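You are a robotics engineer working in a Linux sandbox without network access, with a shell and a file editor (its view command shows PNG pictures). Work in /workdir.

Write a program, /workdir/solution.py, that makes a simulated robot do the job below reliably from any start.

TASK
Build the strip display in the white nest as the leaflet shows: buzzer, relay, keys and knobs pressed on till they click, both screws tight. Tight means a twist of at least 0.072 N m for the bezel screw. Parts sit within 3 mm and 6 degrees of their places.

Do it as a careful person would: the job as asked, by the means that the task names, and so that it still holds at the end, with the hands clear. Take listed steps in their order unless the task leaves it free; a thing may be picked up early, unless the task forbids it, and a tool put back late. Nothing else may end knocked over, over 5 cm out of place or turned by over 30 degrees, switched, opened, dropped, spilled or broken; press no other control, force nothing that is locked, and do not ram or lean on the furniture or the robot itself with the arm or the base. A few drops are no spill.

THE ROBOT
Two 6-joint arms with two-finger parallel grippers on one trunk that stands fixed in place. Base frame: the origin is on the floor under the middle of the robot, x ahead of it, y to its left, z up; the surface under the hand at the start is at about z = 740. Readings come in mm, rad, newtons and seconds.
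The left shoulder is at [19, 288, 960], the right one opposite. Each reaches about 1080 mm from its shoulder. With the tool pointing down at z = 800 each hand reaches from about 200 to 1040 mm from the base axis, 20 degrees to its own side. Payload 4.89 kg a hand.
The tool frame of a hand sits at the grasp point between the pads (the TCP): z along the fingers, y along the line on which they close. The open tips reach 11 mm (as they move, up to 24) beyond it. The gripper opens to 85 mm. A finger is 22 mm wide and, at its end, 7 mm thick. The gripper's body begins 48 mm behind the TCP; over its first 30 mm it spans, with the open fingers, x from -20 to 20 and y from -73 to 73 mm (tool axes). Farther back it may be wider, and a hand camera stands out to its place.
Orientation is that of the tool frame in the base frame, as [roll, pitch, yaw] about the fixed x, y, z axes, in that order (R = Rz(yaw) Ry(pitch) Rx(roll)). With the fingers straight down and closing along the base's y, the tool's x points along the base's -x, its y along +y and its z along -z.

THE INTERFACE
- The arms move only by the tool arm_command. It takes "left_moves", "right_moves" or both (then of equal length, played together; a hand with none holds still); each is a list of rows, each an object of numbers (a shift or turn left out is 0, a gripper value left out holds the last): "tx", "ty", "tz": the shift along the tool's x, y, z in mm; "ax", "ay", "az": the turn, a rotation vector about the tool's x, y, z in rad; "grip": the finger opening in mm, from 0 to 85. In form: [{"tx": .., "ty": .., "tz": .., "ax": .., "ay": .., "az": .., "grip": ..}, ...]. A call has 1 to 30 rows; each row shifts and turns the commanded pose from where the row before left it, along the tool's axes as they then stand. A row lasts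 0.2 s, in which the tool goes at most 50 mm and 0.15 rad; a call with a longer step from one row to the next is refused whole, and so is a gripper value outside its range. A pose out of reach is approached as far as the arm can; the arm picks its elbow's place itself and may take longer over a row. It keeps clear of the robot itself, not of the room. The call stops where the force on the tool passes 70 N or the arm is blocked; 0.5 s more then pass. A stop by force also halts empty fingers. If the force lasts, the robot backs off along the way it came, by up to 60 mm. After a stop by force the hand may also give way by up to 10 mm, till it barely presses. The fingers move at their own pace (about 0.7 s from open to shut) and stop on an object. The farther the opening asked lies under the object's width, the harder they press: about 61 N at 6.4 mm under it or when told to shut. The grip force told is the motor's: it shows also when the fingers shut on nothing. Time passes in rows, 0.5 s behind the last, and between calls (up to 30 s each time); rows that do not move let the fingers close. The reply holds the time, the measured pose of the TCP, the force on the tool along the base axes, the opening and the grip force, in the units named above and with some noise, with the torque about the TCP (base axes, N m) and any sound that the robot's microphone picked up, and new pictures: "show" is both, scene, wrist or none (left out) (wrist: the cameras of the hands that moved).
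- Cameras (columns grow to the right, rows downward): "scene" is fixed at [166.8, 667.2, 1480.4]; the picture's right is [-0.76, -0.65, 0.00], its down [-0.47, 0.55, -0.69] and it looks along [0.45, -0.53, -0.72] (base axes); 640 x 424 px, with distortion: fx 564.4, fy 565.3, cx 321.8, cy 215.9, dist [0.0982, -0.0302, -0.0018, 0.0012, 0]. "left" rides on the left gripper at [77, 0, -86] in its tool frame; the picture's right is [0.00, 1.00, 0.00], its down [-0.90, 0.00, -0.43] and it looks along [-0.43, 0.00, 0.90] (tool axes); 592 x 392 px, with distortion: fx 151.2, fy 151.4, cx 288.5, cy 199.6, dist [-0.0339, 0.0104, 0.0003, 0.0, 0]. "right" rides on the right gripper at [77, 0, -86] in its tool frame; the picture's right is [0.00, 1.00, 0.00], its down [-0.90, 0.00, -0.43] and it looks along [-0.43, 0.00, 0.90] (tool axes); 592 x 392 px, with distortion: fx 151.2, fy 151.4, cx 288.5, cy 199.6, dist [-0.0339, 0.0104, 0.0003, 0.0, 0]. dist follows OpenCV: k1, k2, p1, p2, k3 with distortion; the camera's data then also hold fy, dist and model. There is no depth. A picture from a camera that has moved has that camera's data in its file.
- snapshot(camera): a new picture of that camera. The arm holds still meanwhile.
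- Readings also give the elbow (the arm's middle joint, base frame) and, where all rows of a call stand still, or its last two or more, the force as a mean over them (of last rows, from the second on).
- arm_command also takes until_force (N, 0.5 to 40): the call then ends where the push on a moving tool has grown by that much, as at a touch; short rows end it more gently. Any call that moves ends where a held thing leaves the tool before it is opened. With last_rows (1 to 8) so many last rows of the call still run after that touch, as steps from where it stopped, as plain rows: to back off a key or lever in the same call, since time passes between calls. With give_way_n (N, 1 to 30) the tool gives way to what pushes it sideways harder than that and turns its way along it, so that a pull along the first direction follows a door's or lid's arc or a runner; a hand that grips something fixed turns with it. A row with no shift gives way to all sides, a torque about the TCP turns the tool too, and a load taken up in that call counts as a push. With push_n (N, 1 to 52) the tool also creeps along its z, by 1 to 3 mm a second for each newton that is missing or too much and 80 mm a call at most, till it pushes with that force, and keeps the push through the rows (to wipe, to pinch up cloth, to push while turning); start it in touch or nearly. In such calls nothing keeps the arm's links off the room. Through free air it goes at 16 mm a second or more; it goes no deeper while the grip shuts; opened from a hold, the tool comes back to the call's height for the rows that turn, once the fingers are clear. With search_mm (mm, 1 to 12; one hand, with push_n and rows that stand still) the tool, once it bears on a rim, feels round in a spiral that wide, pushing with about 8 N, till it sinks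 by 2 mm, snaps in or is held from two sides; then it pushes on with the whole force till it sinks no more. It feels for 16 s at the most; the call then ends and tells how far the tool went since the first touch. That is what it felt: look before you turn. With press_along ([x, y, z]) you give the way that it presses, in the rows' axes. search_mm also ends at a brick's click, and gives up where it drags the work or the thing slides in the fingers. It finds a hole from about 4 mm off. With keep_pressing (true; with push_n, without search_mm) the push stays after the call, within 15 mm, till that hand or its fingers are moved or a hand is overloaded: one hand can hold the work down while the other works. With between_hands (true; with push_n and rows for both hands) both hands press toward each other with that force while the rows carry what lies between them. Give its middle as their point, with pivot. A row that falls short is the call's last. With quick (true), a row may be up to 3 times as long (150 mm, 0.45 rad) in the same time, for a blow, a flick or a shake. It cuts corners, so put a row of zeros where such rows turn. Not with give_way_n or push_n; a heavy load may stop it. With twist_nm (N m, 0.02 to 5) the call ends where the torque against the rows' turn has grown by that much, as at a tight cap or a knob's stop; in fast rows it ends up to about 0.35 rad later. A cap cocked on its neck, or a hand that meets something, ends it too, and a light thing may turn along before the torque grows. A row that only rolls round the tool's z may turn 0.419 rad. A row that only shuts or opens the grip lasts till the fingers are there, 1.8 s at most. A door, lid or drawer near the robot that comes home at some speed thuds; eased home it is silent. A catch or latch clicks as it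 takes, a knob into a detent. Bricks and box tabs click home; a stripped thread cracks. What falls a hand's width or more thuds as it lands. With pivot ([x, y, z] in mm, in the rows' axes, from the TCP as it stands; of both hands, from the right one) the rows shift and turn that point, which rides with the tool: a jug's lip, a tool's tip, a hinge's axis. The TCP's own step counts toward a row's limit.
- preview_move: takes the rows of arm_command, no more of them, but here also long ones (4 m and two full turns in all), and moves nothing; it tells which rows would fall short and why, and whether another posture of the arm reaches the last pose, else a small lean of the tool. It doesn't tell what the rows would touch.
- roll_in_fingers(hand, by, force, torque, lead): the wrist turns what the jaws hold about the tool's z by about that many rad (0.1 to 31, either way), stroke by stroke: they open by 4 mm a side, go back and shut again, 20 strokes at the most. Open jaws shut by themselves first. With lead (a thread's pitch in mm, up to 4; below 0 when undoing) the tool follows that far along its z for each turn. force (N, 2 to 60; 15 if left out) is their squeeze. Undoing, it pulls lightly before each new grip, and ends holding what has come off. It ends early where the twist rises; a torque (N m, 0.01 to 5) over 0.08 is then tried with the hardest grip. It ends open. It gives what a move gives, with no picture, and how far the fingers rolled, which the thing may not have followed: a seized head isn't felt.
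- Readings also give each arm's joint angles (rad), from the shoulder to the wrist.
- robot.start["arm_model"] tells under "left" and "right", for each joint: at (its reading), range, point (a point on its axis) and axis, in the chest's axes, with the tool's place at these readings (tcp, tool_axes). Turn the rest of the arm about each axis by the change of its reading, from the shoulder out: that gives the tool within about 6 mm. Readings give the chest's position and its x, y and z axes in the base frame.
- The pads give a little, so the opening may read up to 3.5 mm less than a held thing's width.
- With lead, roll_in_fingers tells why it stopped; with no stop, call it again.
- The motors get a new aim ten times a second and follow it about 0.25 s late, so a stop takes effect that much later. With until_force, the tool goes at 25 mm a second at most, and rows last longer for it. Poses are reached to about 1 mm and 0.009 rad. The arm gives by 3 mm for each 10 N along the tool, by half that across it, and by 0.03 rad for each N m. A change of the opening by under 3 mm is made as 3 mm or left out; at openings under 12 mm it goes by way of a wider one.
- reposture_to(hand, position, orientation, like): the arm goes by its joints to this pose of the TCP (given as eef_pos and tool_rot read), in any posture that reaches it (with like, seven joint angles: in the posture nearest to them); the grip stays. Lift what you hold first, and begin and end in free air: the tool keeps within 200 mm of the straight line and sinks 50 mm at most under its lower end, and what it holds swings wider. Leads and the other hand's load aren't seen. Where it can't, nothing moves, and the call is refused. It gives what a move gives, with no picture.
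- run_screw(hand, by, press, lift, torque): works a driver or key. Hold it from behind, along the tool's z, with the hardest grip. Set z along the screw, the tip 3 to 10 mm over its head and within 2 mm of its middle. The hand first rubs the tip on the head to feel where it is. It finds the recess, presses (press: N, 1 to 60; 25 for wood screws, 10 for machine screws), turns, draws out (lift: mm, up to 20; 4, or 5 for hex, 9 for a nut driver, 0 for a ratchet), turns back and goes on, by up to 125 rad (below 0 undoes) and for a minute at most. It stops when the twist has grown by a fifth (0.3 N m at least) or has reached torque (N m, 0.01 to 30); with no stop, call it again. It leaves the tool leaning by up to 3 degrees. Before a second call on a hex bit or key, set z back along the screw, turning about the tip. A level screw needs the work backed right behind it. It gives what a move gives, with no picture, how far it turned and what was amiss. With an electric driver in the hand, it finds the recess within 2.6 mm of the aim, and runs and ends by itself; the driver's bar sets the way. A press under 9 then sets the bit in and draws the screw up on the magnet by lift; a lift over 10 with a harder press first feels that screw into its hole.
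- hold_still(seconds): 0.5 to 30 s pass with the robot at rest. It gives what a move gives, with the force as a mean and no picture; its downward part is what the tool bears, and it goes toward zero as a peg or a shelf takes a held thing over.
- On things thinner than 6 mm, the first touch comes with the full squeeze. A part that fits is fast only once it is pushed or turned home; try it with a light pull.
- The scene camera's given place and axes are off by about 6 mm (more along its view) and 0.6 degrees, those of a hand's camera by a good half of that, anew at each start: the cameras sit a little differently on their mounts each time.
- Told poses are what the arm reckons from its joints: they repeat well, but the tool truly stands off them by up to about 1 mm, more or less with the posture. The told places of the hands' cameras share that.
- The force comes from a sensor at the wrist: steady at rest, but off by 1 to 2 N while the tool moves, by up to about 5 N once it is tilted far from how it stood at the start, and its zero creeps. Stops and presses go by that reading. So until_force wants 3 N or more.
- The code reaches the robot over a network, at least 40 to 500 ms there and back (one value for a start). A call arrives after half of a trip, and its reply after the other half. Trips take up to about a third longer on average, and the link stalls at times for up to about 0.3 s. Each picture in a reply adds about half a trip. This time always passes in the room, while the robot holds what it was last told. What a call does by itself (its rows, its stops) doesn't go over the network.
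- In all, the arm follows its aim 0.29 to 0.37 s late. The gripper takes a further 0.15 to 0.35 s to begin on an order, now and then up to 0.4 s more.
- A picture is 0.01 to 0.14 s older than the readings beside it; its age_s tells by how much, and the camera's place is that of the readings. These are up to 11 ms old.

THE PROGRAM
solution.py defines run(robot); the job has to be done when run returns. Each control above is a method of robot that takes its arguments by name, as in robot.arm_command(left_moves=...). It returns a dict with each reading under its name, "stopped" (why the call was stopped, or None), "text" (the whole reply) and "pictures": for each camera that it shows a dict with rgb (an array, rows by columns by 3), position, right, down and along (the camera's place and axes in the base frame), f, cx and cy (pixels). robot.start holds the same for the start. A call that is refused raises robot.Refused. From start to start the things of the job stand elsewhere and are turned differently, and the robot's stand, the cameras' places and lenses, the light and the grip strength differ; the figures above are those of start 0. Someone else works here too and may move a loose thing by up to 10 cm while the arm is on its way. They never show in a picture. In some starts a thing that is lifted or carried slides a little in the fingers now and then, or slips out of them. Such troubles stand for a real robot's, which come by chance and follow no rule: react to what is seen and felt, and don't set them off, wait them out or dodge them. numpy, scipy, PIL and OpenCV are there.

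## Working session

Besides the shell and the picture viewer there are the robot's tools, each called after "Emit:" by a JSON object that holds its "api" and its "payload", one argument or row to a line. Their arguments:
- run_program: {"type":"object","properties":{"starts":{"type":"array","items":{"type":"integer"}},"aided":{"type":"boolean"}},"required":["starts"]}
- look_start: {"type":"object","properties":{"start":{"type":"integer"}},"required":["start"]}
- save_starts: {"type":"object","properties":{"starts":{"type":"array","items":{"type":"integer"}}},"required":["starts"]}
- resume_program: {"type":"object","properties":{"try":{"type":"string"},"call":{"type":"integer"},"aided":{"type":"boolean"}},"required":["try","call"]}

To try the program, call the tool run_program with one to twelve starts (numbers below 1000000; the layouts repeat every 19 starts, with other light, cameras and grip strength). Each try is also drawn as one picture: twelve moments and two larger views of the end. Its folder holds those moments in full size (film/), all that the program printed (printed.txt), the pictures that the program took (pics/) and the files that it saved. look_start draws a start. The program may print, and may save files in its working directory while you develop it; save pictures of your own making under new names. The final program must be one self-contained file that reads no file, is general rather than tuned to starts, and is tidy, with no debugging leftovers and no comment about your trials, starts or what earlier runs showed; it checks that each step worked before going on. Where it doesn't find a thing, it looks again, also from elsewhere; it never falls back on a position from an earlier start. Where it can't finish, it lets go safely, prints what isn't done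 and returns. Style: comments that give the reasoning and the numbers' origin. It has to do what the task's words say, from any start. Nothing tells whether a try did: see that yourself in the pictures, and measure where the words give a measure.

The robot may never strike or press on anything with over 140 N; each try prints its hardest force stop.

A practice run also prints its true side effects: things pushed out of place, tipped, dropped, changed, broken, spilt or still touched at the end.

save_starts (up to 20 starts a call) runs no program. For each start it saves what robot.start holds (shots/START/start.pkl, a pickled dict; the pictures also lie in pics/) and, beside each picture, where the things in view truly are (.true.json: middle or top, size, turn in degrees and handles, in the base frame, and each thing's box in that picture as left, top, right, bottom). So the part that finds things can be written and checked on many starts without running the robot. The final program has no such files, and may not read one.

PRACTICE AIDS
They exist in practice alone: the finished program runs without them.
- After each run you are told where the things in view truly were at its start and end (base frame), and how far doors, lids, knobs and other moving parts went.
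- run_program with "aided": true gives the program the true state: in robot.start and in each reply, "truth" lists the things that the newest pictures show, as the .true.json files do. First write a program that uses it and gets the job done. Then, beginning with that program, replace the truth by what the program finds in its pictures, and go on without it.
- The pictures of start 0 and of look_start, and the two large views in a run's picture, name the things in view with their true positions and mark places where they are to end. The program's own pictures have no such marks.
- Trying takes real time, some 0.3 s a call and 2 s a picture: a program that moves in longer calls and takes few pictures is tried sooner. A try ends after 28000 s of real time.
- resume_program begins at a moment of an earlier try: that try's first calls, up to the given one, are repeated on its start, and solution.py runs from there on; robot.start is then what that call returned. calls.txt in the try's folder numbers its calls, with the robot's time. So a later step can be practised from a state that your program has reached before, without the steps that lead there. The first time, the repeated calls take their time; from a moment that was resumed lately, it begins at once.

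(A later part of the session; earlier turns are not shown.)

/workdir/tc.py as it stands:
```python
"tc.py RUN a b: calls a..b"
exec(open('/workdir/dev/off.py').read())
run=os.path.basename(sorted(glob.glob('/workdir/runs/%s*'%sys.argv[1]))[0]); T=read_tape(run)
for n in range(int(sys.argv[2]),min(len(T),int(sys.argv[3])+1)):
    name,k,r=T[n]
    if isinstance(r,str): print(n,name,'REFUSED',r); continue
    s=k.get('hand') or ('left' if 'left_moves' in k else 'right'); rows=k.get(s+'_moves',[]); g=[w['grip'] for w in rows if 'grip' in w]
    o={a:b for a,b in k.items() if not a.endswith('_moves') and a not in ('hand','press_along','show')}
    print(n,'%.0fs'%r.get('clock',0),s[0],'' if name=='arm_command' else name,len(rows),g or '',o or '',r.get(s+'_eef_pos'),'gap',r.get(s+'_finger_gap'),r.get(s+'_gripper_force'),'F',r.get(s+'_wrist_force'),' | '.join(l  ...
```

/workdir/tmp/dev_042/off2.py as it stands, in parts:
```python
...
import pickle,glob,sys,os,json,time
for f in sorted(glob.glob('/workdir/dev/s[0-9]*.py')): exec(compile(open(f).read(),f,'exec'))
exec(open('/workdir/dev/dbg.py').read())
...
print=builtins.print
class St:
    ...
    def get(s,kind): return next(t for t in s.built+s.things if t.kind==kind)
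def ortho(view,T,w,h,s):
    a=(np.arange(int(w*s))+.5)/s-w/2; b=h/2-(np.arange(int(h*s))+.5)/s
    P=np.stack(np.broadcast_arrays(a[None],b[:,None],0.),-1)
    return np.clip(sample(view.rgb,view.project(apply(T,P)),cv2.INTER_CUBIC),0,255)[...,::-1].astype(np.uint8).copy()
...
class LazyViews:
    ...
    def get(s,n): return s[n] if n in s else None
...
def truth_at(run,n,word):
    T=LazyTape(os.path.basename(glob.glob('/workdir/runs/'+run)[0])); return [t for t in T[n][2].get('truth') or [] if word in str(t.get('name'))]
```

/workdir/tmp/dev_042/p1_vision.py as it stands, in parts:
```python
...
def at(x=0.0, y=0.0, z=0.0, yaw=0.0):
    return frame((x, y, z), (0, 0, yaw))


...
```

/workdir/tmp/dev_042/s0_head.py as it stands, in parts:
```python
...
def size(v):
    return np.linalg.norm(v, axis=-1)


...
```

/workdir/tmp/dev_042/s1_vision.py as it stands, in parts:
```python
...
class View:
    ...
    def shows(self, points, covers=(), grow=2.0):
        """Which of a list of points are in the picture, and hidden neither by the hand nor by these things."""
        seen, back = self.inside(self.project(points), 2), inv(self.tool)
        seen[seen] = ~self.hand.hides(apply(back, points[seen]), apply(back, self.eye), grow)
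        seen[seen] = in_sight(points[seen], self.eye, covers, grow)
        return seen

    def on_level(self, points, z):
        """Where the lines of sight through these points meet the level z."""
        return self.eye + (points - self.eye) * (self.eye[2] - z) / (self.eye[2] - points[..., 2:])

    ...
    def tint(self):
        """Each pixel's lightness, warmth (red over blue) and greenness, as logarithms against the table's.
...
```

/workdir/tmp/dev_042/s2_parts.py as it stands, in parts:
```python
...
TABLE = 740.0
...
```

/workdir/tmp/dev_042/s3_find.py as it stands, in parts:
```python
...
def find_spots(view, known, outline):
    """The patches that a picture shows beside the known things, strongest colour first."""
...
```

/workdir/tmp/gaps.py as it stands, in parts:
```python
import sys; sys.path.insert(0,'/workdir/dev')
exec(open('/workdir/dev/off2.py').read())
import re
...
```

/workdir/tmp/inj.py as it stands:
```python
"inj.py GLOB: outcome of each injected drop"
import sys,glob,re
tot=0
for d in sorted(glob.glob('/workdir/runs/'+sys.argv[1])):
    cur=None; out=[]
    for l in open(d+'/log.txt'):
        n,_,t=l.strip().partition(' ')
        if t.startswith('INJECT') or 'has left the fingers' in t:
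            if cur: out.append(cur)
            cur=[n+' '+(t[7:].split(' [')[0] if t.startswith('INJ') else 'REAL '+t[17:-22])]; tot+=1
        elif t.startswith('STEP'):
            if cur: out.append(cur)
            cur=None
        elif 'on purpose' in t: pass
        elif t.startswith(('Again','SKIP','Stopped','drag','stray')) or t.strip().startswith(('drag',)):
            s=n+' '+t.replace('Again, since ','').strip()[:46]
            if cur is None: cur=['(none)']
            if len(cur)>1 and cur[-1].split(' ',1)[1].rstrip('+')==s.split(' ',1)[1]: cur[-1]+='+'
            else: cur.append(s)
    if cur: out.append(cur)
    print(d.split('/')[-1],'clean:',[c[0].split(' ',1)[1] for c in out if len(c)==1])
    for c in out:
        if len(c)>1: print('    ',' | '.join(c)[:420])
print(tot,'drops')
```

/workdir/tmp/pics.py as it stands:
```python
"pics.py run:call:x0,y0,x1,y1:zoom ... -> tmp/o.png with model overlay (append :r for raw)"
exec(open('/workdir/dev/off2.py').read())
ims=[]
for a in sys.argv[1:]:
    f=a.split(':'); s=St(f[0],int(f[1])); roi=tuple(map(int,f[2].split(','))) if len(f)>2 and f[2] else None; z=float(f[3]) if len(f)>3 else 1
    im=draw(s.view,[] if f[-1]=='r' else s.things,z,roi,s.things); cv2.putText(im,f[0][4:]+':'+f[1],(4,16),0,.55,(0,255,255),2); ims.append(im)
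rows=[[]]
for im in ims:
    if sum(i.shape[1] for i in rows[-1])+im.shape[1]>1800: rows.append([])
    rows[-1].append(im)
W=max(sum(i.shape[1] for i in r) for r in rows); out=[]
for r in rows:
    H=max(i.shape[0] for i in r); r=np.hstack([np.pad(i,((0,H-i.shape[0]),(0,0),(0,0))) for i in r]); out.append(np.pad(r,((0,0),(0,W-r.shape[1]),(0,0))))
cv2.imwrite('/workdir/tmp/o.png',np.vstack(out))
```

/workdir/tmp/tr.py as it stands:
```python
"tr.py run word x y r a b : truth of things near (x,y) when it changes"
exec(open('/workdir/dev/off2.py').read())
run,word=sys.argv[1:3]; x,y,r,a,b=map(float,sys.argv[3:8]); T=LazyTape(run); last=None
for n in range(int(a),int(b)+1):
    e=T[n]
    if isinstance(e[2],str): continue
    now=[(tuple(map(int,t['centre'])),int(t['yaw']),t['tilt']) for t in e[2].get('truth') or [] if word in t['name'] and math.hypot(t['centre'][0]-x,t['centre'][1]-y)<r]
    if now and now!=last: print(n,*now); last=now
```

Emit:
{"api": "run_program", "payload": {
  "starts": [13,14,15,16,17,18,0,1],
  "aided": true
}}

```text
start 13: the program ran to its end; ended at 1627 s after 600 calls; force stops 0; side effects: none; picture: runs/042_start13/film.png
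truly, at the start (base frame, mm): rear housing middle [542.0, 277.0, 755.0], turned -67.0 degrees; circuit board middle [429.0, 357.0, 757.0], turned -88.0 degrees; orange spacer middle [586.0, 21.0, 745.0], turned 29.0 degrees; orange spacer middle [537.0, -106.0, 745.0], turned 68.0 degrees; orange spacer middle [244.0, 382.0, 745.0], turned 121.0 degrees; orange spacer middle [327.0, -58.0, 745.0], turned -69.0 degrees; screen module middle [311.0, -358.0, 744.0], turned -15.0 degrees; front bezel middle [304.0, 313.0, 752.0], turned -93.0 degrees; round buzzer middle [244.0, 228.0, 745.0], turned 18.0 degrees; yellow relay middle [247.0, 48.0, 745.0], turned 104.0 degrees; red key cap middle [375.0, -255.0, 745.0], turned -29.0 degrees; blue key cap middle [498.0, -15.0, 745.0], turned 140.0 degrees; white key cap middle [349.0, 120.0, 745.0], turned 148.0 degrees; bezel screw middle [280.0, -32.0, 743.0], turned -160.0 degrees; bezel screw middle [241.0, -276.0, 743.0], turned -67.0 degrees; silver knob middle [549.0, -38.0, 747.0], turned 138.0 degrees
truly, at the end (base frame, mm): rear housing middle [435.0, 6.0, 767.0], turned -90.0 degrees; screen module middle [435.0, 20.0, 778.0], turned 90.0 degrees; front bezel middle [435.0, 0.0, 773.0], turned -90.0 degrees; red key cap middle [446.0, -50.0, 777.0], turned 89.0 degrees; blue key cap middle [422.0, -49.0, 777.0], turned -150.0 degrees; white key cap middle [434.0, -66.0, 777.0], turned -142.0 degrees; bezel screw middle [435.0, 112.0, 779.0], turned -15.0 degrees; silver knob middle [434.0, -91.0, 793.0], turned 139.0 degrees; silver knob middle [435.0, 93.0, 793.0], turned 160.0 degrees
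#599 The strip display is built.

start 14: the program ran to its end; ended at 1522 s after 544 calls; force stops 0; side effects: none; picture: runs/042_start14/film.png
truly, at the start (base frame, mm): rear housing middle [702.0, 255.0, 755.0], turned -101.0 degrees; circuit board middle [560.0, 259.0, 757.0], turned -92.0 degrees; orange spacer middle [442.0, -63.0, 745.0], turned -85.0 degrees; orange spacer middle [426.0, -216.0, 745.0], turned -62.0 degrees; orange spacer middle [718.0, 10.0, 745.0], turned -90.0 degrees; orange spacer middle [484.0, 92.0, 745.0], turned -131.0 degrees; screen module middle [583.0, -365.0, 744.0], turned -122.0 degrees; front bezel middle [440.0, 356.0, 752.0], turned 109.0 degrees; round buzzer middle [497.0, 17.0, 745.0], turned 77.0 degrees; yellow relay middle [434.0, 68.0, 745.0], turned -136.0 degrees; red key cap middle [527.0, -232.0, 745.0], turned -100.0 degrees; blue key cap middle [649.0, -109.0, 745.0], turned 39.0 degrees; white key cap middle [426.0, 117.0, 745.0], turned -64.0 degrees; bezel screw middle [506.0, -69.0, 743.0], turned -113.0 degrees; bezel screw middle [454.0, -422.0, 743.0], turned -145.0 degrees; silver knob middle [449.0, -112.0, 747.0], turned 157.0 degrees
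truly, at the end (base frame, mm): rear housing middle [585.0, -43.0, 767.0], turned -90.0 degrees; circuit board middle [585.0, -49.0, 778.0], turned -90.0 degrees; screen module middle [584.0, -31.0, 778.0], turned -90.0 degrees; front bezel middle [585.0, -50.0, 773.0], turned -90.0 degrees; red key cap middle [596.0, -99.0, 777.0], turned 137.0 degrees; blue key cap middle [572.0, -99.0, 777.0], turned -128.0 degrees; white key cap middle [584.0, -116.0, 777.0], turned 121.0 degrees; bezel screw middle [585.0, 63.0, 779.0], turned -105.0 degrees; bezel screw middle [585.0, -161.0, 779.0], turned 166.0 degrees; silver knob middle [585.0, 43.0, 793.0], turned 63.0 degrees; silver knob middle [584.0, -141.0, 793.0], turned -95.0 degrees
#543 The strip display is built.

start 15: the program ran to its end; ended at 2194 s after 771 calls; force stops 0; side effects: none; picture: runs/042_start15/film.png
truly, at the start (base frame, mm): rear housing middle [599.0, 305.0, 755.0], turned -103.0 degrees; circuit board middle [505.0, 300.0, 757.0], turned -90.0 degrees; orange spacer middle [450.0, 43.0, 745.0], turned -86.0 degrees; orange spacer middle [453.0, -32.0, 745.0], turned 17.0 degrees; orange spacer middle [418.0, -134.0, 745.0], turned -123.0 degrees; orange spacer middle [428.0, -68.0, 745.0], turned 84.0 degrees; screen module middle [513.0, -274.0, 744.0], turned -87.0 degrees; front bezel middle [432.0, 235.0, 752.0], turned -89.0 degrees; round buzzer middle [629.0, -26.0, 745.0], turned -10.0 degrees; yellow relay middle [410.0, 9.0, 745.0], turned -24.0 degrees; red key cap middle [636.0, -130.0, 745.0], turned -88.0 degrees; blue key cap middle [455.0, -184.0, 745.0], turned 61.0 degrees; white key cap middle [375.0, -127.0, 745.0], turned 102.0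 degrees; bezel screw middle [487.0, -403.0, 743.0], turned 160.0 degrees; bezel screw middle [363.0, -29.0, 743.0], turned 57.0 degrees; silver knob middle [346.0, -321.0, 747.0], turned 80.0 degrees
truly, at the end (base frame, mm): rear housing middle [535.0, 6.0, 767.0], turned -90.0 degrees; screen module middle [535.0, 19.0, 778.0], turned -91.0 degrees; front bezel middle [535.0, 1.0, 773.0], turned -90.0 degrees; red key cap middle [547.0, -50.0, 777.0], turned 158.0 degrees; blue key cap middle [523.0, -50.0, 777.0], turned -23.0 degrees; white key cap middle [469.0, -59.0, 746.0], turned 110.0 degrees; bezel screw middle [535.0, -112.0, 779.0], turned 85.0 degrees; silver knob middle [535.0, -92.0, 793.0], turned 107.0 degrees; silver knob middle [535.0, 92.0, 793.0], turned -82.0 degrees
#445 SKIP white key it went wrong too often
#770 The strip display is built.

start 16: the program ran to its end; ended at 1925 s after 594 calls; force stops 0; side effects: none; picture: runs/042_start16/film.png
truly, at the start (base frame, mm): rear housing middle [677.0, 371.0, 755.0], turned -94.0 degrees; circuit board middle [557.0, 404.0, 757.0], turned -90.0 degrees; orange spacer middle [480.0, 25.0, 745.0], turned 177.0 degrees; orange spacer middle [444.0, -23.0, 745.0], turned 153.0 degrees; orange spacer middle [507.0, 348.0, 745.0], turned -143.0 degrees; orange spacer middle [698.0, 103.0, 745.0], turned -31.0 degrees; screen module middle [600.0, -241.0, 744.0], turned 78.0 degrees; front bezel middle [451.0, 366.0, 752.0], turned 88.0 degrees; round buzzer middle [479.0, -95.0, 745.0], turned -92.0 degrees; yellow relay middle [507.0, 108.0, 745.0], turned -116.0 degrees; red key cap middle [698.0, -41.0, 745.0], turned -54.0 degrees; blue key cap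 middle [523.0, 171.0, 745.0], turned -148.0 degrees; white key cap middle [583.0, 242.0, 745.0], turned -11.0 degrees; bezel screw middle [441.0, -310.0, 743.0], turned 162.0 degrees; bezel screw middle [562.0, -60.0, 743.0], turned 113.0 degrees; silver knob middle [711.0, 52.0, 747.0], turned 169.0 degrees
truly, at the end (base frame, mm): 
#591 SKIP knob it went wrong too often
#593 The strip display is built.

start 17: the program ran to its end; ended at 1791 s after 668 calls; force stops 0; side effects: none; picture: runs/042_start17/film.png
truly, at the start (base frame, mm): rear housing middle [691.0, 326.0, 755.0], turned -79.0 degrees; circuit board middle [537.0, 314.0, 757.0], turned -93.0 degrees; orange spacer middle [449.0, 112.0, 745.0], turned -23.0 degrees; orange spacer middle [417.0, -169.0, 745.0], turned 57.0 degrees; orange spacer middle [643.0, 102.0, 745.0], turned -18.0 degrees; orange spacer middle [401.0, 59.0, 745.0], turned -97.0 degrees; screen module middle [494.0, -361.0, 744.0], turned -176.0 degrees; front bezel middle [425.0, 336.0, 752.0], turned -102.0 degrees; round buzzer middle [721.0, -39.0, 745.0], turned 73.0 degrees; yellow relay middle [505.0, 39.0, 745.0], turned 144.0 degrees; red key cap middle [688.0, 91.0, 745.0], turned 66.0 degrees; blue key cap middle [493.0, -14.0, 745.0], turned -47.0 degrees; white key cap middle [420.0, -72.0, 745.0], turned 171.0 degrees; bezel screw middle [404.0, -23.0, 743.0], turned -174.0 degrees; bezel screw middle [570.0, -212.0, 743.0], turned -62.0 degrees; silver knob middle [447.0, -127.0, 747.0], turned -84.0 degrees
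truly, at the end (base frame, mm): rear housing middle [585.0, 6.0, 767.0], turned -90.0 degrees; circuit board middle [585.0, 1.0, 778.0], turned -90.0 degrees; screen module middle [585.0, 20.0, 778.0], turned -90.0 degrees; front bezel middle [585.0, 1.0, 773.0], turned -90.0 degrees; red key cap middle [597.0, -49.0, 777.0], turned -155.0 degrees; blue key cap middle [573.0, -49.0, 777.0], turned 162.0 degrees; white key cap middle [585.0, -66.0, 777.0], turned -29.0 degrees; bezel screw middle [585.0, 112.0, 779.0], turned -14.0 degrees; bezel screw middle [585.0, -112.0, 779.0], turned 126.0 degrees; silver knob middle [585.0, -91.0, 793.0], turned -39.0 degrees; silver knob middle [585.0, 93.0, 793.0], turned 34.0 degrees
#667 The strip display is built.

start 18: the program ran to its end; ended at 2070 s after 774 calls; force stops 0; side effects: none; picture: runs/042_start18/film.png
truly, at the start (base frame, mm): rear housing middle [665.0, 414.0, 755.0], turned -102.0 degrees; circuit board middle [571.0, 304.0, 757.0], turned -88.0 degrees; orange spacer middle [446.0, 279.0, 745.0], turned 139.0 degrees; orange spacer middle [681.0, 218.0, 745.0], turned -76.0 degrees; orange spacer middle [629.0, 191.0, 745.0], turned -149.0 degrees; orange spacer middle [746.0, 214.0, 745.0], turned 68.0 degrees; screen module middle [639.0, -282.0, 744.0], turned -140.0 degrees; front bezel middle [414.0, 101.0, 752.0], turned 89.0 degrees; round buzzer middle [750.0, 90.0, 745.0], turned 97.0 degrees; yellow relay middle [672.0, 96.0, 745.0], turned 109.0 degrees; red key cap middle [490.0, 209.0, 745.0], turned -119.0 degrees; blue key cap middle [520.0, -23.0, 745.0], turned -144.0 degrees; white key cap middle [592.0, -164.0, 745.0], turned -143.0 degrees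; bezel screw middle [688.0, -80.0, 743.0], turned 113.0 degrees; bezel screw middle [483.0, -112.0, 743.0], turned -103.0 degrees; silver knob middle [484.0, -391.0, 747.0], turned -177.0 degrees
truly, at the end (base frame, mm): rear housing middle [585.0, 7.0, 767.0], turned -90.0 degrees; circuit board middle [584.0, 1.0, 778.0], turned -90.0 degrees; screen module middle [585.0, 20.0, 778.0], turned -90.0 degrees; front bezel middle [585.0, 1.0, 773.0], turned -90.0 degrees; red key cap middle [596.0, -49.0, 777.0], turned 114.0 degrees; blue key cap middle [572.0, -49.0, 777.0], turned -92.0 degrees; white key cap middle [584.0, -66.0, 777.0], turned 62.0 degrees; bezel screw middle [585.0, 113.0, 779.0], turned 165.0 degrees; bezel screw middle [585.0, -111.0, 779.0], turned 179.0 degrees; silver knob middle [584.0, -91.0, 793.0], turned -152.0 degrees; silver knob middle [585.0, 93.0, 793.0], turned 160.0 degrees
#773 The strip display is built.

start 0: the program ran to its end; ended at 1937 s after 670 calls; force stops 0; side effects: none; picture: runs/042_start0/film.png
truly, at the start (base frame, mm): rear housing middle [690.0, 324.0, 755.0], turned -103.0 degrees; circuit board middle [594.0, 350.0, 757.0], turned 91.0 degrees; orange spacer middle [455.0, -40.0, 745.0], turned -80.0 degrees; orange spacer middle [429.0, -160.0, 745.0], turned 143.0 degrees; orange spacer middle [520.0, -121.0, 745.0], turned 100.0 degrees; orange spacer middle [447.0, 200.0, 745.0], turned 54.0 degrees; screen module middle [599.0, -215.0, 744.0], turned -151.0 degrees; front bezel middle [505.0, 305.0, 752.0], turned -90.0 degrees; round buzzer middle [718.0, 88.0, 745.0], turned -45.0 degrees; yellow relay middle [767.0, -131.0, 745.0], turned -20.0 degrees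; red key cap middle [622.0, -288.0, 745.0], turned 157.0 degrees; blue key cap middle [422.0, 34.0, 745.0], turned 164.0 degrees; white key cap middle [550.0, -356.0, 745.0], turned -55.0 degrees; bezel screw middle [536.0, 59.0, 743.0], turned 120.0 degrees; bezel screw middle [403.0, -34.0, 743.0], turned -131.0 degrees; silver knob middle [472.0, 107.0, 747.0], turned -19.0 degrees
truly, at the end (base frame, mm): rear housing middle [635.0, 6.0, 767.0], turned -90.0 degrees; screen module middle [635.0, 20.0, 778.0], turned -90.0 degrees; front bezel middle [635.0, 1.0, 773.0], turned -90.0 degrees; red key cap middle [647.0, -49.0, 777.0], turned 45.0 degrees; blue key cap middle [623.0, -49.0, 777.0], turned -106.0 degrees; white key cap middle [635.0, -66.0, 777.0], turned 90.0 degrees; bezel screw middle [635.0, 112.0, 779.0], turned 31.0 degrees; silver knob middle [635.0, 93.0, 793.0], turned -75.0 degrees; silver knob middle [635.0, -91.0, 793.0], turned -121.0 degrees
#669 The strip display is built.

start 1: the program ran to its end; ended at 1597 s after 617 calls; force stops 0; side effects: none; picture: runs/042_start1/film.png
truly, at the start (base frame, mm): rear housing middle [796.0, 333.0, 755.0], turned -161.0 degrees; circuit board middle [546.0, 419.0, 757.0], turned -83.0 degrees; orange spacer middle [627.0, 247.0, 745.0], turned -172.0 degrees; orange spacer middle [458.0, 225.0, 745.0], turned -101.0 degrees; orange spacer middle [338.0, 369.0, 745.0], turned 95.0 degrees; orange spacer middle [480.0, 111.0, 745.0], turned -110.0 degrees; screen module middle [504.0, -218.0, 744.0], turned 100.0 degrees; front bezel middle [392.0, 279.0, 752.0], turned -90.0 degrees; round buzzer middle [411.0, -6.0, 745.0], turned 0.0 degrees;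 yellow relay middle [615.0, 34.0, 745.0], turned 133.0 degrees; red key cap middle [332.0, 445.0, 745.0], turned 73.0 degrees; blue key cap middle [416.0, -305.0, 745.0], turned 16.0 degrees; white key cap middle [454.0, 312.0, 745.0], turned -114.0 degrees; bezel screw middle [361.0, 101.0, 743.0], turned 179.0 degrees; bezel screw middle [464.0, -122.0, 743.0], turned -26.0 degrees; silver knob middle [343.0, -32.0, 747.0], turned -14.0 degrees
truly, at the end (base frame, mm): rear housing middle [535.0, 106.0, 767.0], turned -90.0 degrees; screen module middle [535.0, 119.0, 778.0], turned 90.0 degrees; front bezel middle [535.0, 101.0, 773.0], turned -90.0 degrees; red key cap middle [547.0, 51.0, 777.0], turned 121.0 degrees; blue key cap middle [523.0, 51.0, 777.0], turned -116.0 degrees; white key cap middle [535.0, 34.0, 777.0], turned 65.0 degrees; bezel screw middle [535.0, 212.0, 779.0], turned -15.0 degrees; silver knob middle [535.0, 9.0, 793.0], turned -14.0 degrees; silver knob middle [535.0, 193.0, 793.0], turned -74.0 degrees
#616 The strip display is built.
```

```bash
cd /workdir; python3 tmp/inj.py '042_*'
```

```text
042_start0 clean: ['board', 'buzzer', 'REAL blue key', 'blue key', 'spacer', 'screen', 'bezel', 'screw', 'knob']
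     (none) | #528 the screw isn't where it was.+
042_start1 clean: ['board', 'blue key', 'spacer', 'screen', 'bezel', 'knob']
     #98 relay | #118 the fingers didn't shut on the relay.
     #481 screw | #497 drag screw [339.48 125.11 743.45] [ -0. -30.   | #498 a screw didn't lie flat and free.
042_start13 clean: ['housing', 'board', 'blue key', 'white key', 'spacer', 'bezel']
     (none) | #499 the arm fell short of its aim.
042_start14 clean: ['board', 'relay', 'blue key', 'spacer', 'screen', 'screw', 'knob']
042_start15 clean: ['buzzer', 'relay', 'red key', 'spacer', 'bezel']
     (none) | #201 the blue key isn't where it was.
     #263 white key | #313 no white key is found on the table.+++ | #445 SKIP white key it went wrong too often
     #580 screen | #588 drag screen [459.55  23.05 743.75] [-30.   0.  | #589 the screen couldn't be gripped where it was.
042_start16 clean: ['housing', 'screw', 'knob']
     (none) | #275 stopped in row 5 (right hand): the held thing 
     (none) | #464 no knob is found on the table. | #507 the fingers didn't shut on the knob. | #545 drag knob [626.2  176.31 756.99] [ 0. 30.  0.] | #546 the knob couldn't be gripped where it was. | #591 the fingers didn't shut on the knob. | #591 SKIP knob it went wrong too often
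042_start17 clean: ['board', 'red key', 'blue key', 'white key']
     #104 relay | #133 the fingers didn't shut on the relay.++
     #365 spacer | #375 drag spacer [586.2   74.05 769.6 ] [ 25.98 -15 | #376 the spacer couldn't be gripped where it was. | #385 drag spacer [587.87  72.97 769.59] [-28.98  -7 | #386 the spacer couldn't be gripped where it was. | #395 drag spacer [581.31  75.52 769.56] [ 8.49 -8.4 | #396 the spacer couldn't be gripped where it was. | #405 drag spacer [584.52  72.75 769.22] [-3.11 11.5 | #406 the spacer couldn't be grippe
042_start18 clean: ['housing', 'red key', 'REAL red key', 'blue key', 'spacer', 'bezel', 'screw', 'REAL knob']
     #89 buzzer | #139 no buzzer is found on the table.
     (none) | #295 the fingers didn't shut on the blue key.
     #388 white key | #411 the fingers met something beside the white key
     #726 knob | #748 the fingers didn't shut on the knob.
57 drops
```

```bash
cd /workdir && ./lg 042_start15 260 275 200 | head -30; grep -a "see" runs/042_start15/log.txt | awk -F'[# ]' '$2>=263 && $2<=313' | grep -aE "\('?[a-zA-Z ]*'?, 4[5-8][0-9]\.0, -[4-7][0-9]\." | sed -E "s/^(#[0-9]+).*(\('?[a-zA-Z ]*'?, 4[5-8][0-9]\.0, -[4-7][0-9]\.[^)]*\)).*/\1 \2/" | head; echo; ./lg 042_start16 268 280 200 | grep -v " see" | head -20;  ./lg 042_start16 395 470 160 | grep -v " see" | head -50
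```

```text
#261 gap 10.8 11 [-0.3 0.3 -1. ]
#263 INJECT white key [493.4 -42.75 786.39]
#263 Again, since the white key was dropped on purpose.
#267 stray [505.89 -45.02 755. ] 0.36528539398044335
#269 placed [514.21 -44.67 748.5 ] [0.96 0.26 0.06] 0.53
#292 ('screw', 478.0, -64.0, 10, 2)

#268 work [-0.92 0.71 0.64] -0.8 0.93 599
#268 inspect spacer [ 0.44 -0.53 0.9 ] [ 0.62 -3.2 0.05] 0.91 91
#268 check 0.91
#268 STEP the screen at -19, 0 mm from the strip's middle 790.9
#269 find screen [-0.62 0.68] 0.99
#269 plan screen ('right', 0.0, (2.5))
#270 take screen [0.42 0.15] 1.0
#273 gap 42.7 43 [-0.3 -0.1 1.4]
#275 Again, since stopped in row 5 (right hand): the held thing left the tool; the commanded pose is now the measured one.
#398 driver back [-42.4 0.6 5.22] [ 0.2 1.1 -1.6]
#399 STEP the knob at -92, 0 mm from the strip's middle 1164.4
#400 find knob (([725.72, 53.55, 740. ]), ([0., 0., 1.])) 1.0
#400 top knob -0.11
#400 plan knob ('right', 0.0, (3.9))
#401 take knob [-0.09 0.14] 0.95
#404 gap 22.8 22.6 [-0.2 0.3 0.7]
#406 INJECT knob [668.61 109.57 796.83]
#406 Again, since the knob was dropped on purpose.
#409 stray [635.18 166.48 788.21] 0.17233616167422502
#411 placed [627.86 188.24 732.43] [-0.77 0.45 0.45] 0.82
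#412 find knob (([450.21, 156.64, 740. ]), ([ 0., -0., 1.])) 0.8
#412 top knob -0.08
#412 plan knob ('right', 0.0, (4.0))
#413 take knob [-0.44 -0.37] 0.84
#416 gap 22.8 22.6 [-0.2 0.2 0.3]
#418 work [-0.44 0.51 0.9 ] -7.7 0.92 301
#420 at [ 0.76 -0.23 1.59] [-0.6 -0.3 4.8]
#421 push 40 True [-1.6 0.2 32.6] 808.9 
#426 work [-0.81 0.61 0.73] -7.8 0.92 431
#426 inspect knob [-0.05 0.15 1.68] [ 0.42 4.96 -0.05] 0.87 128
#426 check 0.93
#426 STEP the knob at 92, 0 mm from the strip's middle 1231.2
#462 stray [628.21 2.48 788.21] 0.07961759137129501
#464 placed [663.62 -24.46 761.86] [-0.32 0.95 0.02] 0.84
#464 Again, since no knob is found on the table.
```

```bash
cd /workdir && rm -f tmp/o.png; python3 tmp/pics.py 042_start15:264::1.5 042_start15:268:150,50,450,250:3:r 042_start16:408:100,30,500,260:2.2:r 042_start16:425:100,30,500,260:2.2:r; python3 tc.py 042_start16 273 284 150 | cut -c1-200; python3 tmp/tr.py 042_start16 knob 630 170 60 405 430 | head
```

```text
273 806s r  1 [36.0]  [601.5, -241.7, 765.0] gap 42.7 47.4 F [-0.3, -0.1, 1.4] 
274 807s r  2   [601.5, -241.7, 780.6] gap 42.7 47.6 F [0.1, -0.2, -0.9] 
275 809s r  11 [50.7]  [587.7, -150.2, 806.3] gap 36.0 0.1 F [0.0, -0.5, 0.0] stopped in row 5 (right hand): the held thing left the tool; the commanded pose is now the measured one
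276 813s r  15   [329.4, -700.3, 1100.9] gap 36.0 0.1 F [0.1, 0.0, -0.1] 
277 818s l  18   [628.4, 42.1, 1029.5] gap 85.2 0.0 F [-1.4, 0.9, -0.7] 
278 820s l  4   [552.9, -26.3, 1029.0] gap 85.2 0.1 F [-1.1, 1.3, -0.4] 
279 822s l  6   [752.4, -26.8, 1030.1] gap 85.2 0.1 F [-0.7, 1.0, -1.5] 
280 825s l  8   [568.0, 173.9, 1029.4] gap 85.2 0.0 F [-1.6, 0.6, -0.9] 
281 828s l  6   [767.7, 173.8, 1029.7] gap 85.2 0.0 F [-1.5, 0.7, -0.5] 
282 832s l  12   [540.3, -221.5, 1029.9] gap 85.2 0.0 F [-1.1, 0.8, -0.7] 
283 835s l  7   [566.8, -291.6, 789.3] gap 85.2 0.0 F [-1.3, 0.6, -0.4] 
284 838s l  11 [53.0]  [601.8, -241.5, 784.0] gap 53.3 0.0 F [-1.0, 0.5, -0.3] 
```

View /workdir/tmp/o.png

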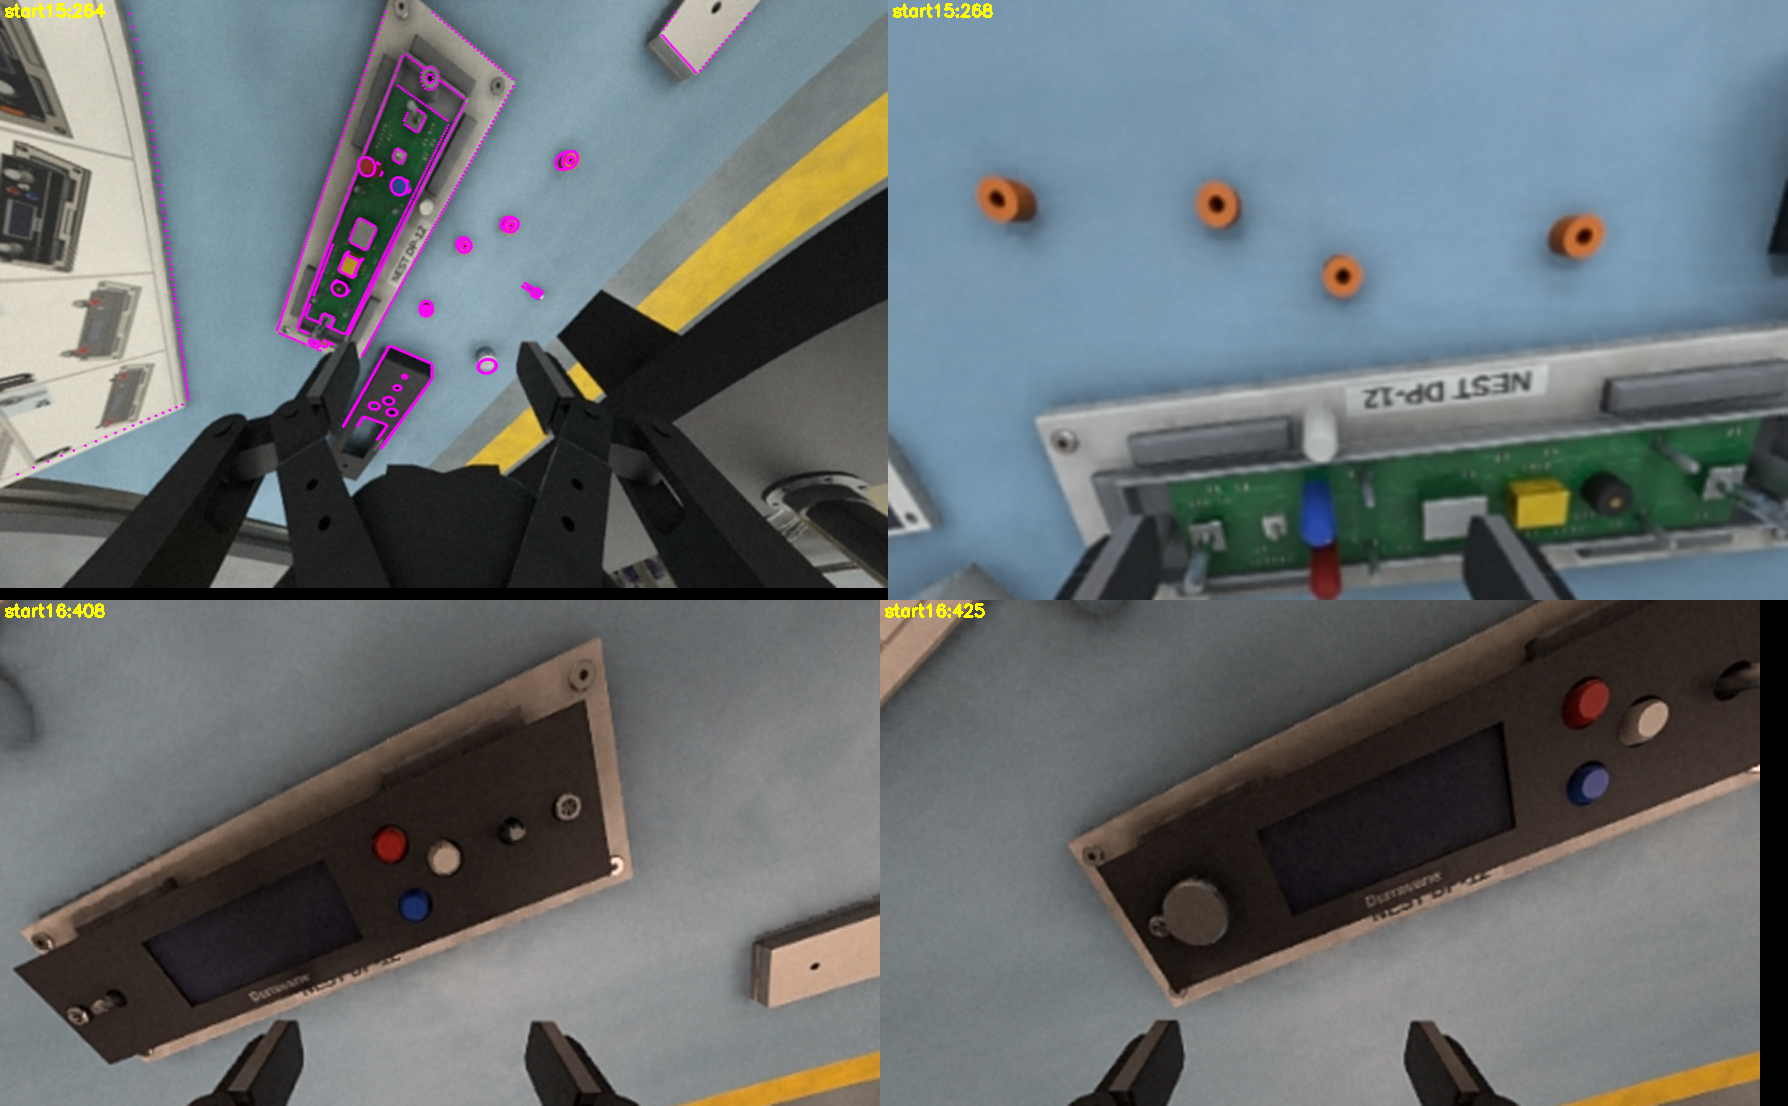

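```bash
cd /workdir && cat > tmp/k.py <<'EOF'
import sys; sys.path.insert(0,'/workdir/dev')
exec(open('/workdir/dev/off2.py').read())
s=St('042_start16',408); p=s.view.on_level(s.view.eye+np.array([[0,0,-1.]]),TABLE)
for n in (407,408,409,410,411,425):
    print(n,[ (t['name'],t.get('middle'),t.get('size')) for t in truth_at('042_start16',n,'knob')])
P=np.array([725,165,TABLE+5.]); ims=[]
for n in range(407,462):
    v=s.views.get(n)
    if v is None: continue
    d=size(v.eye-P)
    if d<330 and v.shows(P[None])[0]:
        st=St('042_start16',n); sp=find_spots(v,st.large+st.built,st.outline)
        print(n,v.arm.side,round(d),[(x.kind,x.place.round().tolist(),round(x.length),round(x.width),x.tint.round(2).tolist()) for x in sp if size(x.place-P[:2])<70])
        im=ortho(v,at(*P),140,140,2.1); cv2.putText(im,str(n),(4,16),0,.55,(0,255,255),2); ims.append(im)
ims=ims[:12]+[ims[0]*0]*(-len(ims[:12])%6)
cv2.imwrite('tmp/o.png',np.vstack([np.hstack(ims[i:i+6]) for i in range(0,len(ims),6)]))
EOF
rm -f tmp/o.png; python3 tmp/k.py; sed -n '/^class View/,/^def /p' dev/s1_vision.py
```

```text
407 []
408 []
409 []
410 []
411 []
425 []
407 right 230 [('white key', [758.0, 135.0], 22, 12, [0.23999999463558197, 0.3400000035762787, -0.029999999329447746])]
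408 right 256 [('screw', [757.0, 143.0], 19, 7, [0.14000000059604645, 0.3499999940395355, -0.019999999552965164])]
409 right 197 [('screw', [757.0, 137.0], 19, 5, [0.27000001072883606, 0.33000001311302185, -0.029999999329447746])]
410 right 207 []
411 right 163 [('white key', [758.0, 132.0], 24, 13, [0.3100000023841858, 0.3400000035762787, -0.029999999329447746])]
418 right 226 [('screw', [758.0, 137.0], 20, 8, [0.2199999988079071, 0.28999999165534973, -0.019999999552965164])]
425 right 197 [('screw', [757.0, 136.0], 18, 7, [0.28999999165534973, 0.3499999940395355, -0.029999999329447746])]
426 right 257 [('screw', [757.0, 143.0], 19, 7, [0.14000000059604645, 0.3499999940395355, -0.029999999329447746])]
428 right 322 [('screw', [757.0, 141.0], 19, 7, [0.09000000357627869, 0.30000001192092896, -0.029999999329447746])]
429 right 310 [('screw', [756.0, 140.0], 14, 13, [-0.3799999952316284, 0.3400000035762787, -0.03999999910593033])]
433 right 320 [('screw', [759.0, 128.0], 16, 4, [-0.20999999344348907, 0.20000000298023224, -0.019999999552965164]), (None, [752.0, 140.0], 8, 4, [-0.550000011920929, -0.0, -0.0])]
434 right 250 [('white key', [758.0, 131.0], 23, 10, [-0.029999999329447746, 0.3199999928474426, -0.029999999329447746])]
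449 left 201 [('white key', [754.0, 126.0], 23, 16, [0.3100000023841858, 0.2800000011920929, -0.029999999329447746])]
461 right 198 [('screw', [756.0, 137.0], 18, 5, [0.2800000011920929, 0.3100000023841858, -0.019999999552965164])]
class View:
    """A hand camera's picture, with its lens. Its pose (axes: right, down, along) follows the calibration."""

    def __init__(self, picture, arm, told, gap):
        self.rgb = np.ascontiguousarray(picture["rgb"][..., :3]).astype(np.float32)
        self.focal = np.array([picture["f"], picture.get("fy", picture["f"])], float)
        self.centre = np.array([picture["cx"], picture["cy"]]) - 0.5     # told from the picture's corner, not the first pixel
        self.dist = np.array(picture.get("dist", np.zeros(5)), float)
        self.arm, self.told, self.hand = arm, told, hand_shape(gap)

    @property
    def tool(self):
        return shifted(self.told, -self.arm.offset)

    @property
    def pose(self):
        return self.tool @ self.arm.mount

    @property
    def eye(self):
        return self.pose[:3, 3]

    def pixels(self, q):
        """Pixels of points given in the camera's axes."""
        z = np.maximum(q[..., 2], 1e-3)
        x, y = np.clip(q[..., 0] / z, -4, 4), np.clip(q[..., 1] / z, -4, 4)
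        k1, k2, p1, p2, k3 = self.dist
        r2 = x * x + y * y
        k = 1 + r2 * (k1 + r2 * (k2 + r2 * k3))
        bent = np.stack([x * k + 2 * p1 * x * y + p2 * (r2 + 2 * x * x),
                         y * k + p1 * (r2 + 2 * y * y) + 2 * p2 * x * y], -1)
        return bent * self.focal + self.centre

    def project(self, points):
        return self.pixels(apply(inv(self.pose), points))

    def inside(self, uv, margin):
        h, w = self.rgb.shape[:2]
        return np.all((uv >= margin) & (uv <= (w - 1 - margin, h - 1 - margin)), axis=-1)

    def shows(self, points, covers=(), grow=2.0):
        """Which of a list of points are in the picture, and hidden neither by the hand nor by these things."""
        seen, back = self.inside(self.project(points), 2), inv(self.tool)
        seen[seen] = ~self.hand.hides(apply(back, points[seen]), apply(back, self.eye), grow)
        seen[seen] = in_sight(points[seen], self.eye, covers, grow)
        return seen

    def on_level(self, points, z):
        """Where the lines of sight through these points meet the level z."""
        return self.eye + (points - self.eye) * (self.eye[2] - z) / (self.eye[2] - points[..., 2:])

    def slant(self, points):
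        """The tangent of the angle between the line of sight and the plumb line."""
        return size((points - self.eye)[..., :2]) / np.maximum(self.eye[2] - points[..., 2], 1e-3)

    @cached_property
    def tint(self):
        """Each pixel's lightness, warmth (red over blue) and greenness, as logarithms against the table's.

        Light and colour cast multiply the colours, so they drop out. The table is known as the coolest
        large surface under the camera; its colour is then followed across the picture."""
        c = np.log(cv2.GaussianBlur(self.rgb, (0, 0), 0.5) + 6)
        tint = np.stack([c.mean(2), c[..., 0] - c[..., 2], c[..., 1] - (c[..., 0] + c[..., 2]) / 2], -1)
        small = cv2.resize(tint, None, fx=0.25, fy=0.25, interpolation=cv2.INTER_AREA)
        below = grid(self.eye + (80, 0, 0), (220, 280), 10, TABLE).reshape(-1, 3)
        found = sample(small, self.project(below[self.shows(below)]) / 4)
        found = found[found[:, 0] >= np.percentile(found[:, 0], 25)]
        table = np.median(found[found[:, 1] <= np.percentile(found[:, 1], 35)], 0)
        bare = ((size(small[..., 1:] - table[1:]) < 0.08) & (abs(small[..., 0] - table[0]) < 0.5)).astype(np.float32)
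        local = ((cv2.GaussianBlur(small * bare[..., None], (0, 0), 4) + 0.02 * table)
                 / (cv2.GaussianBlur(bare, (0, 0), 4)[..., None] + 0.02))
        return (tint - cv2.resize(local, tint.shape[1::-1])).astype(np.float32)

    def tint_at(self, points):
        return sample(self.tint, self.project(points))


def in_sight(points, eye, things, grow=2.0):
```

View /workdir/tmp/o.png

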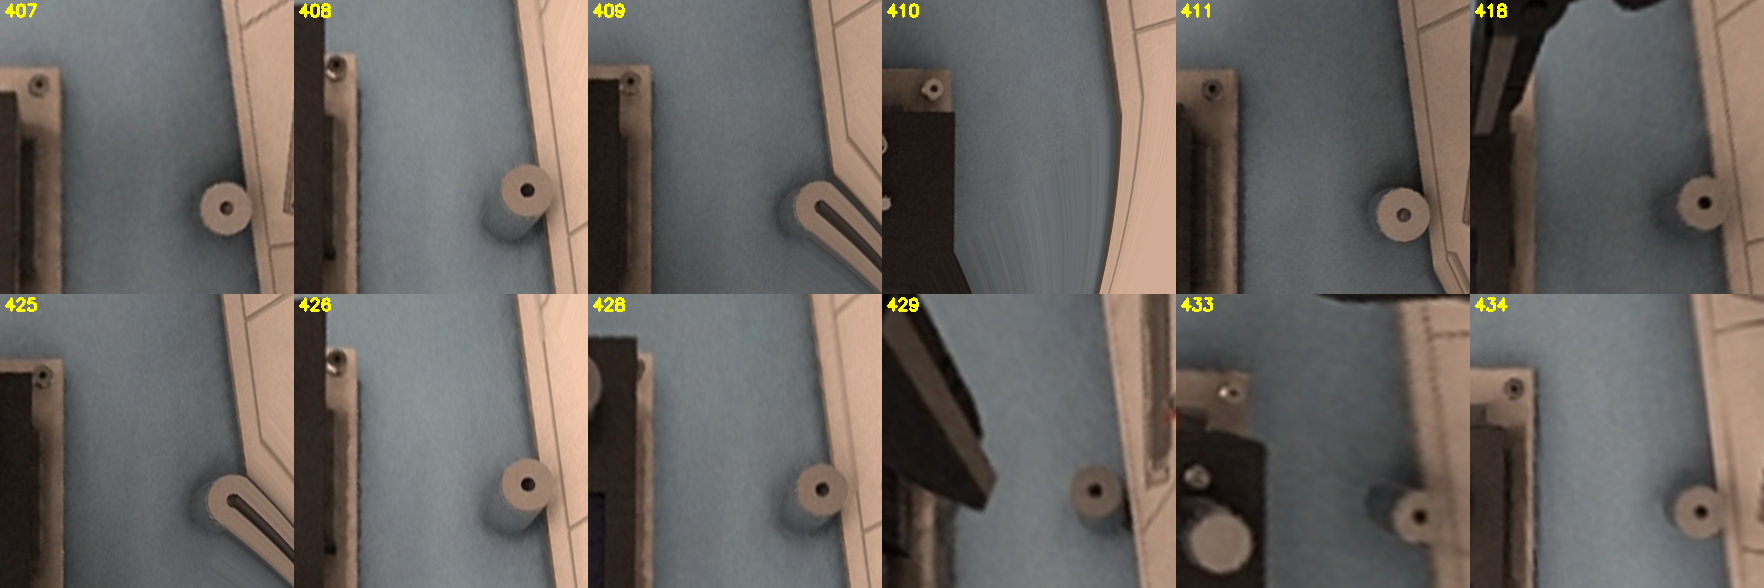

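```bash
cd /workdir && cat tmp/straycases.py tmp/fs.py; ./lg 042_start17 365 440 150 | grep -v " see" | head -30; ./lg 042_start18 89 175 150 | grep -v " see" | head -24
```

```text
"collects (kind, pairs, built, truth) of stray searches into tmp/strays_RUN.pkl"
exec(open('/workdir/dev/off2.py').read())
VERB=False
def cases(pat):
  for d in sorted(glob.glob('/workdir/runs/'+pat)):
    run=os.path.basename(d); L=[l.strip() for l in open(d+'/log.txt')]; kind=None; seen=[]; work=None; T=LazyTape(run)
    pics=[n for n,e in enumerate(T.ix) if e[1]]
    for i,l in enumerate(L):
        n,_,t=l.partition(' '); t=t.strip()
        if t.startswith('STEP'): kind=t[9:].split(' at ')[0]
        if t.startswith('check'): n=int(n[1:]); work=[p for p in pics if p<=n][-2:]
        if t.startswith('stray') and t.count('[')==1 and work:
            n=int(n[1:]); seed=np.array([float(x) for x in t[t.index('[')+1:t.index(']')].split()])
            now=[p for p in pics if p<=n][-2:]; tr=[]
            for m in now: tr+=[x for x in T[m][2].get('truth') or [] if kind.split()[-1] in x['name'] and (kind.split()[0] in x['name'] or kind.split()[-1]!='key')]
            s=St(run,n); seats=[b.middle for b in s.built if b.kind==kind]
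            tr=[x for x in tr if all(size(x['centre']-m)>4 for m in seats)]
            tr=min(tr,key=lambda x:size(np.array(x['centre'])-seed),default=None)
            key=(kind,work[0],tr and tuple(np.round(np.array(tr['centre'])/3)))
            if key in seen: continue
            seen.append(key); yield run,kind,work,now,tr
if __name__=='__main__':
    C=list(cases(sys.argv[1])); pickle.dump(C,open('/workdir/tmp/strays_%s.pkl'%sys.argv[1][:3],'wb'))
    for k,c in enumerate(C): print(k,*c[:4],c[4] and (np.round(c[4]['centre']),c[4]['yaw'],c[4]['tilt']))
exec(open('/workdir/dev/off2.py').read())
VERB=False
from multiprocessing import Pool
def one(a):
    global DBG
    k,(run,kind,work,now,tr)=a; s=St(run,now[1]); DBG=[]; t0=time.time()
    built=[b for b in s.built]
    P=[(s.views[a],s.views[b]) for a,b in zip(work,now)]; pl,st=find_change(P,built); extra=[s.views[n] for n in (now[1]+1,now[1]+2) if n in s.views and run>'040']
    th,plain=(None,0) if st<.04 else place_stray(kind,pl,P,extra,built)
    h='%d %s %s truth %s yaw %s tilt %s'%(k,run[4:],kind,tr and np.round(tr['centre']),tr and round(tr['yaw']),tr and tr['tilt'])
    if th and not(plain and st>.1): h+=' FAINT %.2f'%st
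    if th is None: return h+' NONE %.2f'%min([d[0] for d in DBG],default=-1)
    ax=th.pose[:3,2]; d=[x for x in DBG if x[2] is th][0]
    return h+' -> err %s tilt %.0f az %.0f  mis %.2f sh %.2f  %.0fs'%((th.middle-tr['centre']).round(1) if tr else th.middle.round(),np.degrees(np.arccos(np.clip(ax[2],-1,1))),np.degrees(heading(ax)),d[0],d[1],time.time()-t0)
C=list(enumerate(pickle.load(open('/workdir/tmp/strays_%s.pkl'%sys.argv[1],'rb'))))
if sys.argv[2:]: C=[C[int(k)] for k in sys.argv[2:]]
with Pool(2) as p:
    for l in p.map(one,C,1): print(l)
#365 INJECT spacer [612.7 84.69 797.51]
#365 Again, since the spacer was dropped on purpose.
#368 stray [587.13 73.59 768.7 ] 0.49483644080016775
#370 placed [586.2 74.05 769.6 ] [-0.01 0.01 1. ] 0.13
#370 plan spacer None
#375 drag spacer [586.2 74.05 769.6 ] [ 25.98 -15. 0. ] [ 26.38 -15.34 -3.26] -1.0 [0.2 0.3 1.2]
#376 Again, since the spacer couldn't be gripped where it was.
#379 stray [589.13 72.59 768.7 ] 0.49492872029209967
#381 placed [587.87 72.97 769.59] [0. 0.01 1. ] 0.14
#381 plan spacer None
#385 drag spacer [587.87 72.97 769.59] [-28.98 -7.76 0. ] [-28.78 -8.39 -3.28] -0.9887710779360422 [2.2 0. 1.2]
#386 Again, since the spacer couldn't be gripped where it was.
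#389 stray [582.14 75.61 768.7 ] 0.4983226020021877
#391 placed [581.31 75.52 769.56] [0.71 0.7 0.01] 0.17
#391 plan spacer None
#395 drag spacer [581.31 75.52 769.56] [ 8.49 -8.49 0. ] [ 9.09 -8.75 -2.58] -0.8253356149096783 [0.5 0.8 4.7]
#396 Again, since the spacer couldn't be gripped where it was.
#399 stray [586.13 71.6 768.7 ] 0.4970043486598895
#401 placed [584.52 72.75 769.22] [0.71 0.7 0.01] 0.17
#405 drag spacer [584.52 72.75 769.22] [-3.11 11.59 0. ] [-3.51 10.92 -1.71] -0.9887710779360421 [-0.6 -2.3 5.8]
#406 Again, since the spacer couldn't be gripped where it was.
#409 stray [586.14 77.6 768.7 ] 0.49815638588920963
#411 placed [584.75 78.25 769.44] [0.72 0.69 0.01] 0.17
#411 plan spacer None
#415 drag spacer [584.75 78.25 769.44] [ -0. -12. 0.] [ 0.41 -11.04 -1.53] -0.955336489125606 [2.4 3.1 8. ]
#416 Again, since the spacer couldn't be gripped where it was.
#419 stray [586.13 70.6 768.7 ] 0.49738769533681304
#421 placed [584.9 70.52 769.55] [ 0.75 0.66 -0.01] 0.2
#421 plan spacer None
#425 drag spacer [584.9 70.52 769.55] [ 0. 12. 0.] [ 0.9 11. -1.8] -0.9887710779360422 [ 0.5 -1.4 5.4]
#89 INJECT buzzer [633.26 64.06 778.72]
#89 Again, since the buzzer was dropped on purpose.
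#92 stray [631.86 32.45 764. ] 0.15822454103244718
#94 placed [644.97 35.09 747.39] [ 0.92 0.38 -0.05] 0.16
#137 stray [631.86 31.45 764. ] 0.13543914368924687
#139 placed [645.27 35. 747.24] [ 0.92 0.38 -0.08] 0.07
#139 Again, since no buzzer is found on the table.
#141 find buzzer (([640.35, 33.71, 747. ]), ([ 0.96, 0.29, -0. ])) 0.86
#143 bore 1.07 126.85074747210854 True
#143 plan buzzer None
#143 plan buzzer ('left', 5.0, (9.2))
#144 take buzzer [-0.36 -0.21] 0.82
#147 gap 15.1 14.0 [0.2 0.6 1.1]
#150 down buzzer [-0.32 -0.11 -0.1 ] [0.2 0.3 1.6]
#152 find buzzer (([678.26, -5.19, 747. ]), ([ 0.01, 1. , -0. ])) 0.89
#153 bore 1.07 97.2907638034967 True
#153 plan buzzer ('right', 0.0, (4.5))
#155 take buzzer [-0.01 -0.98] 0.86
#158 table -0.20248436208191833 True [-1.1 -1.1 5.7]
#160 gap 13.7 14.0 [ 0.1 -1. 1.2]
#163 down buzzer [ 0.6 -0.54 2.33] [-0.5 -0.3 1. ]
#165 find buzzer (([680.04, 158.88, 740. ]), ([-0., -0., 1.])) 1.0
#165 top buzzer -0.13
#165 plan buzzer ('right', 0.7, (9.6))
```

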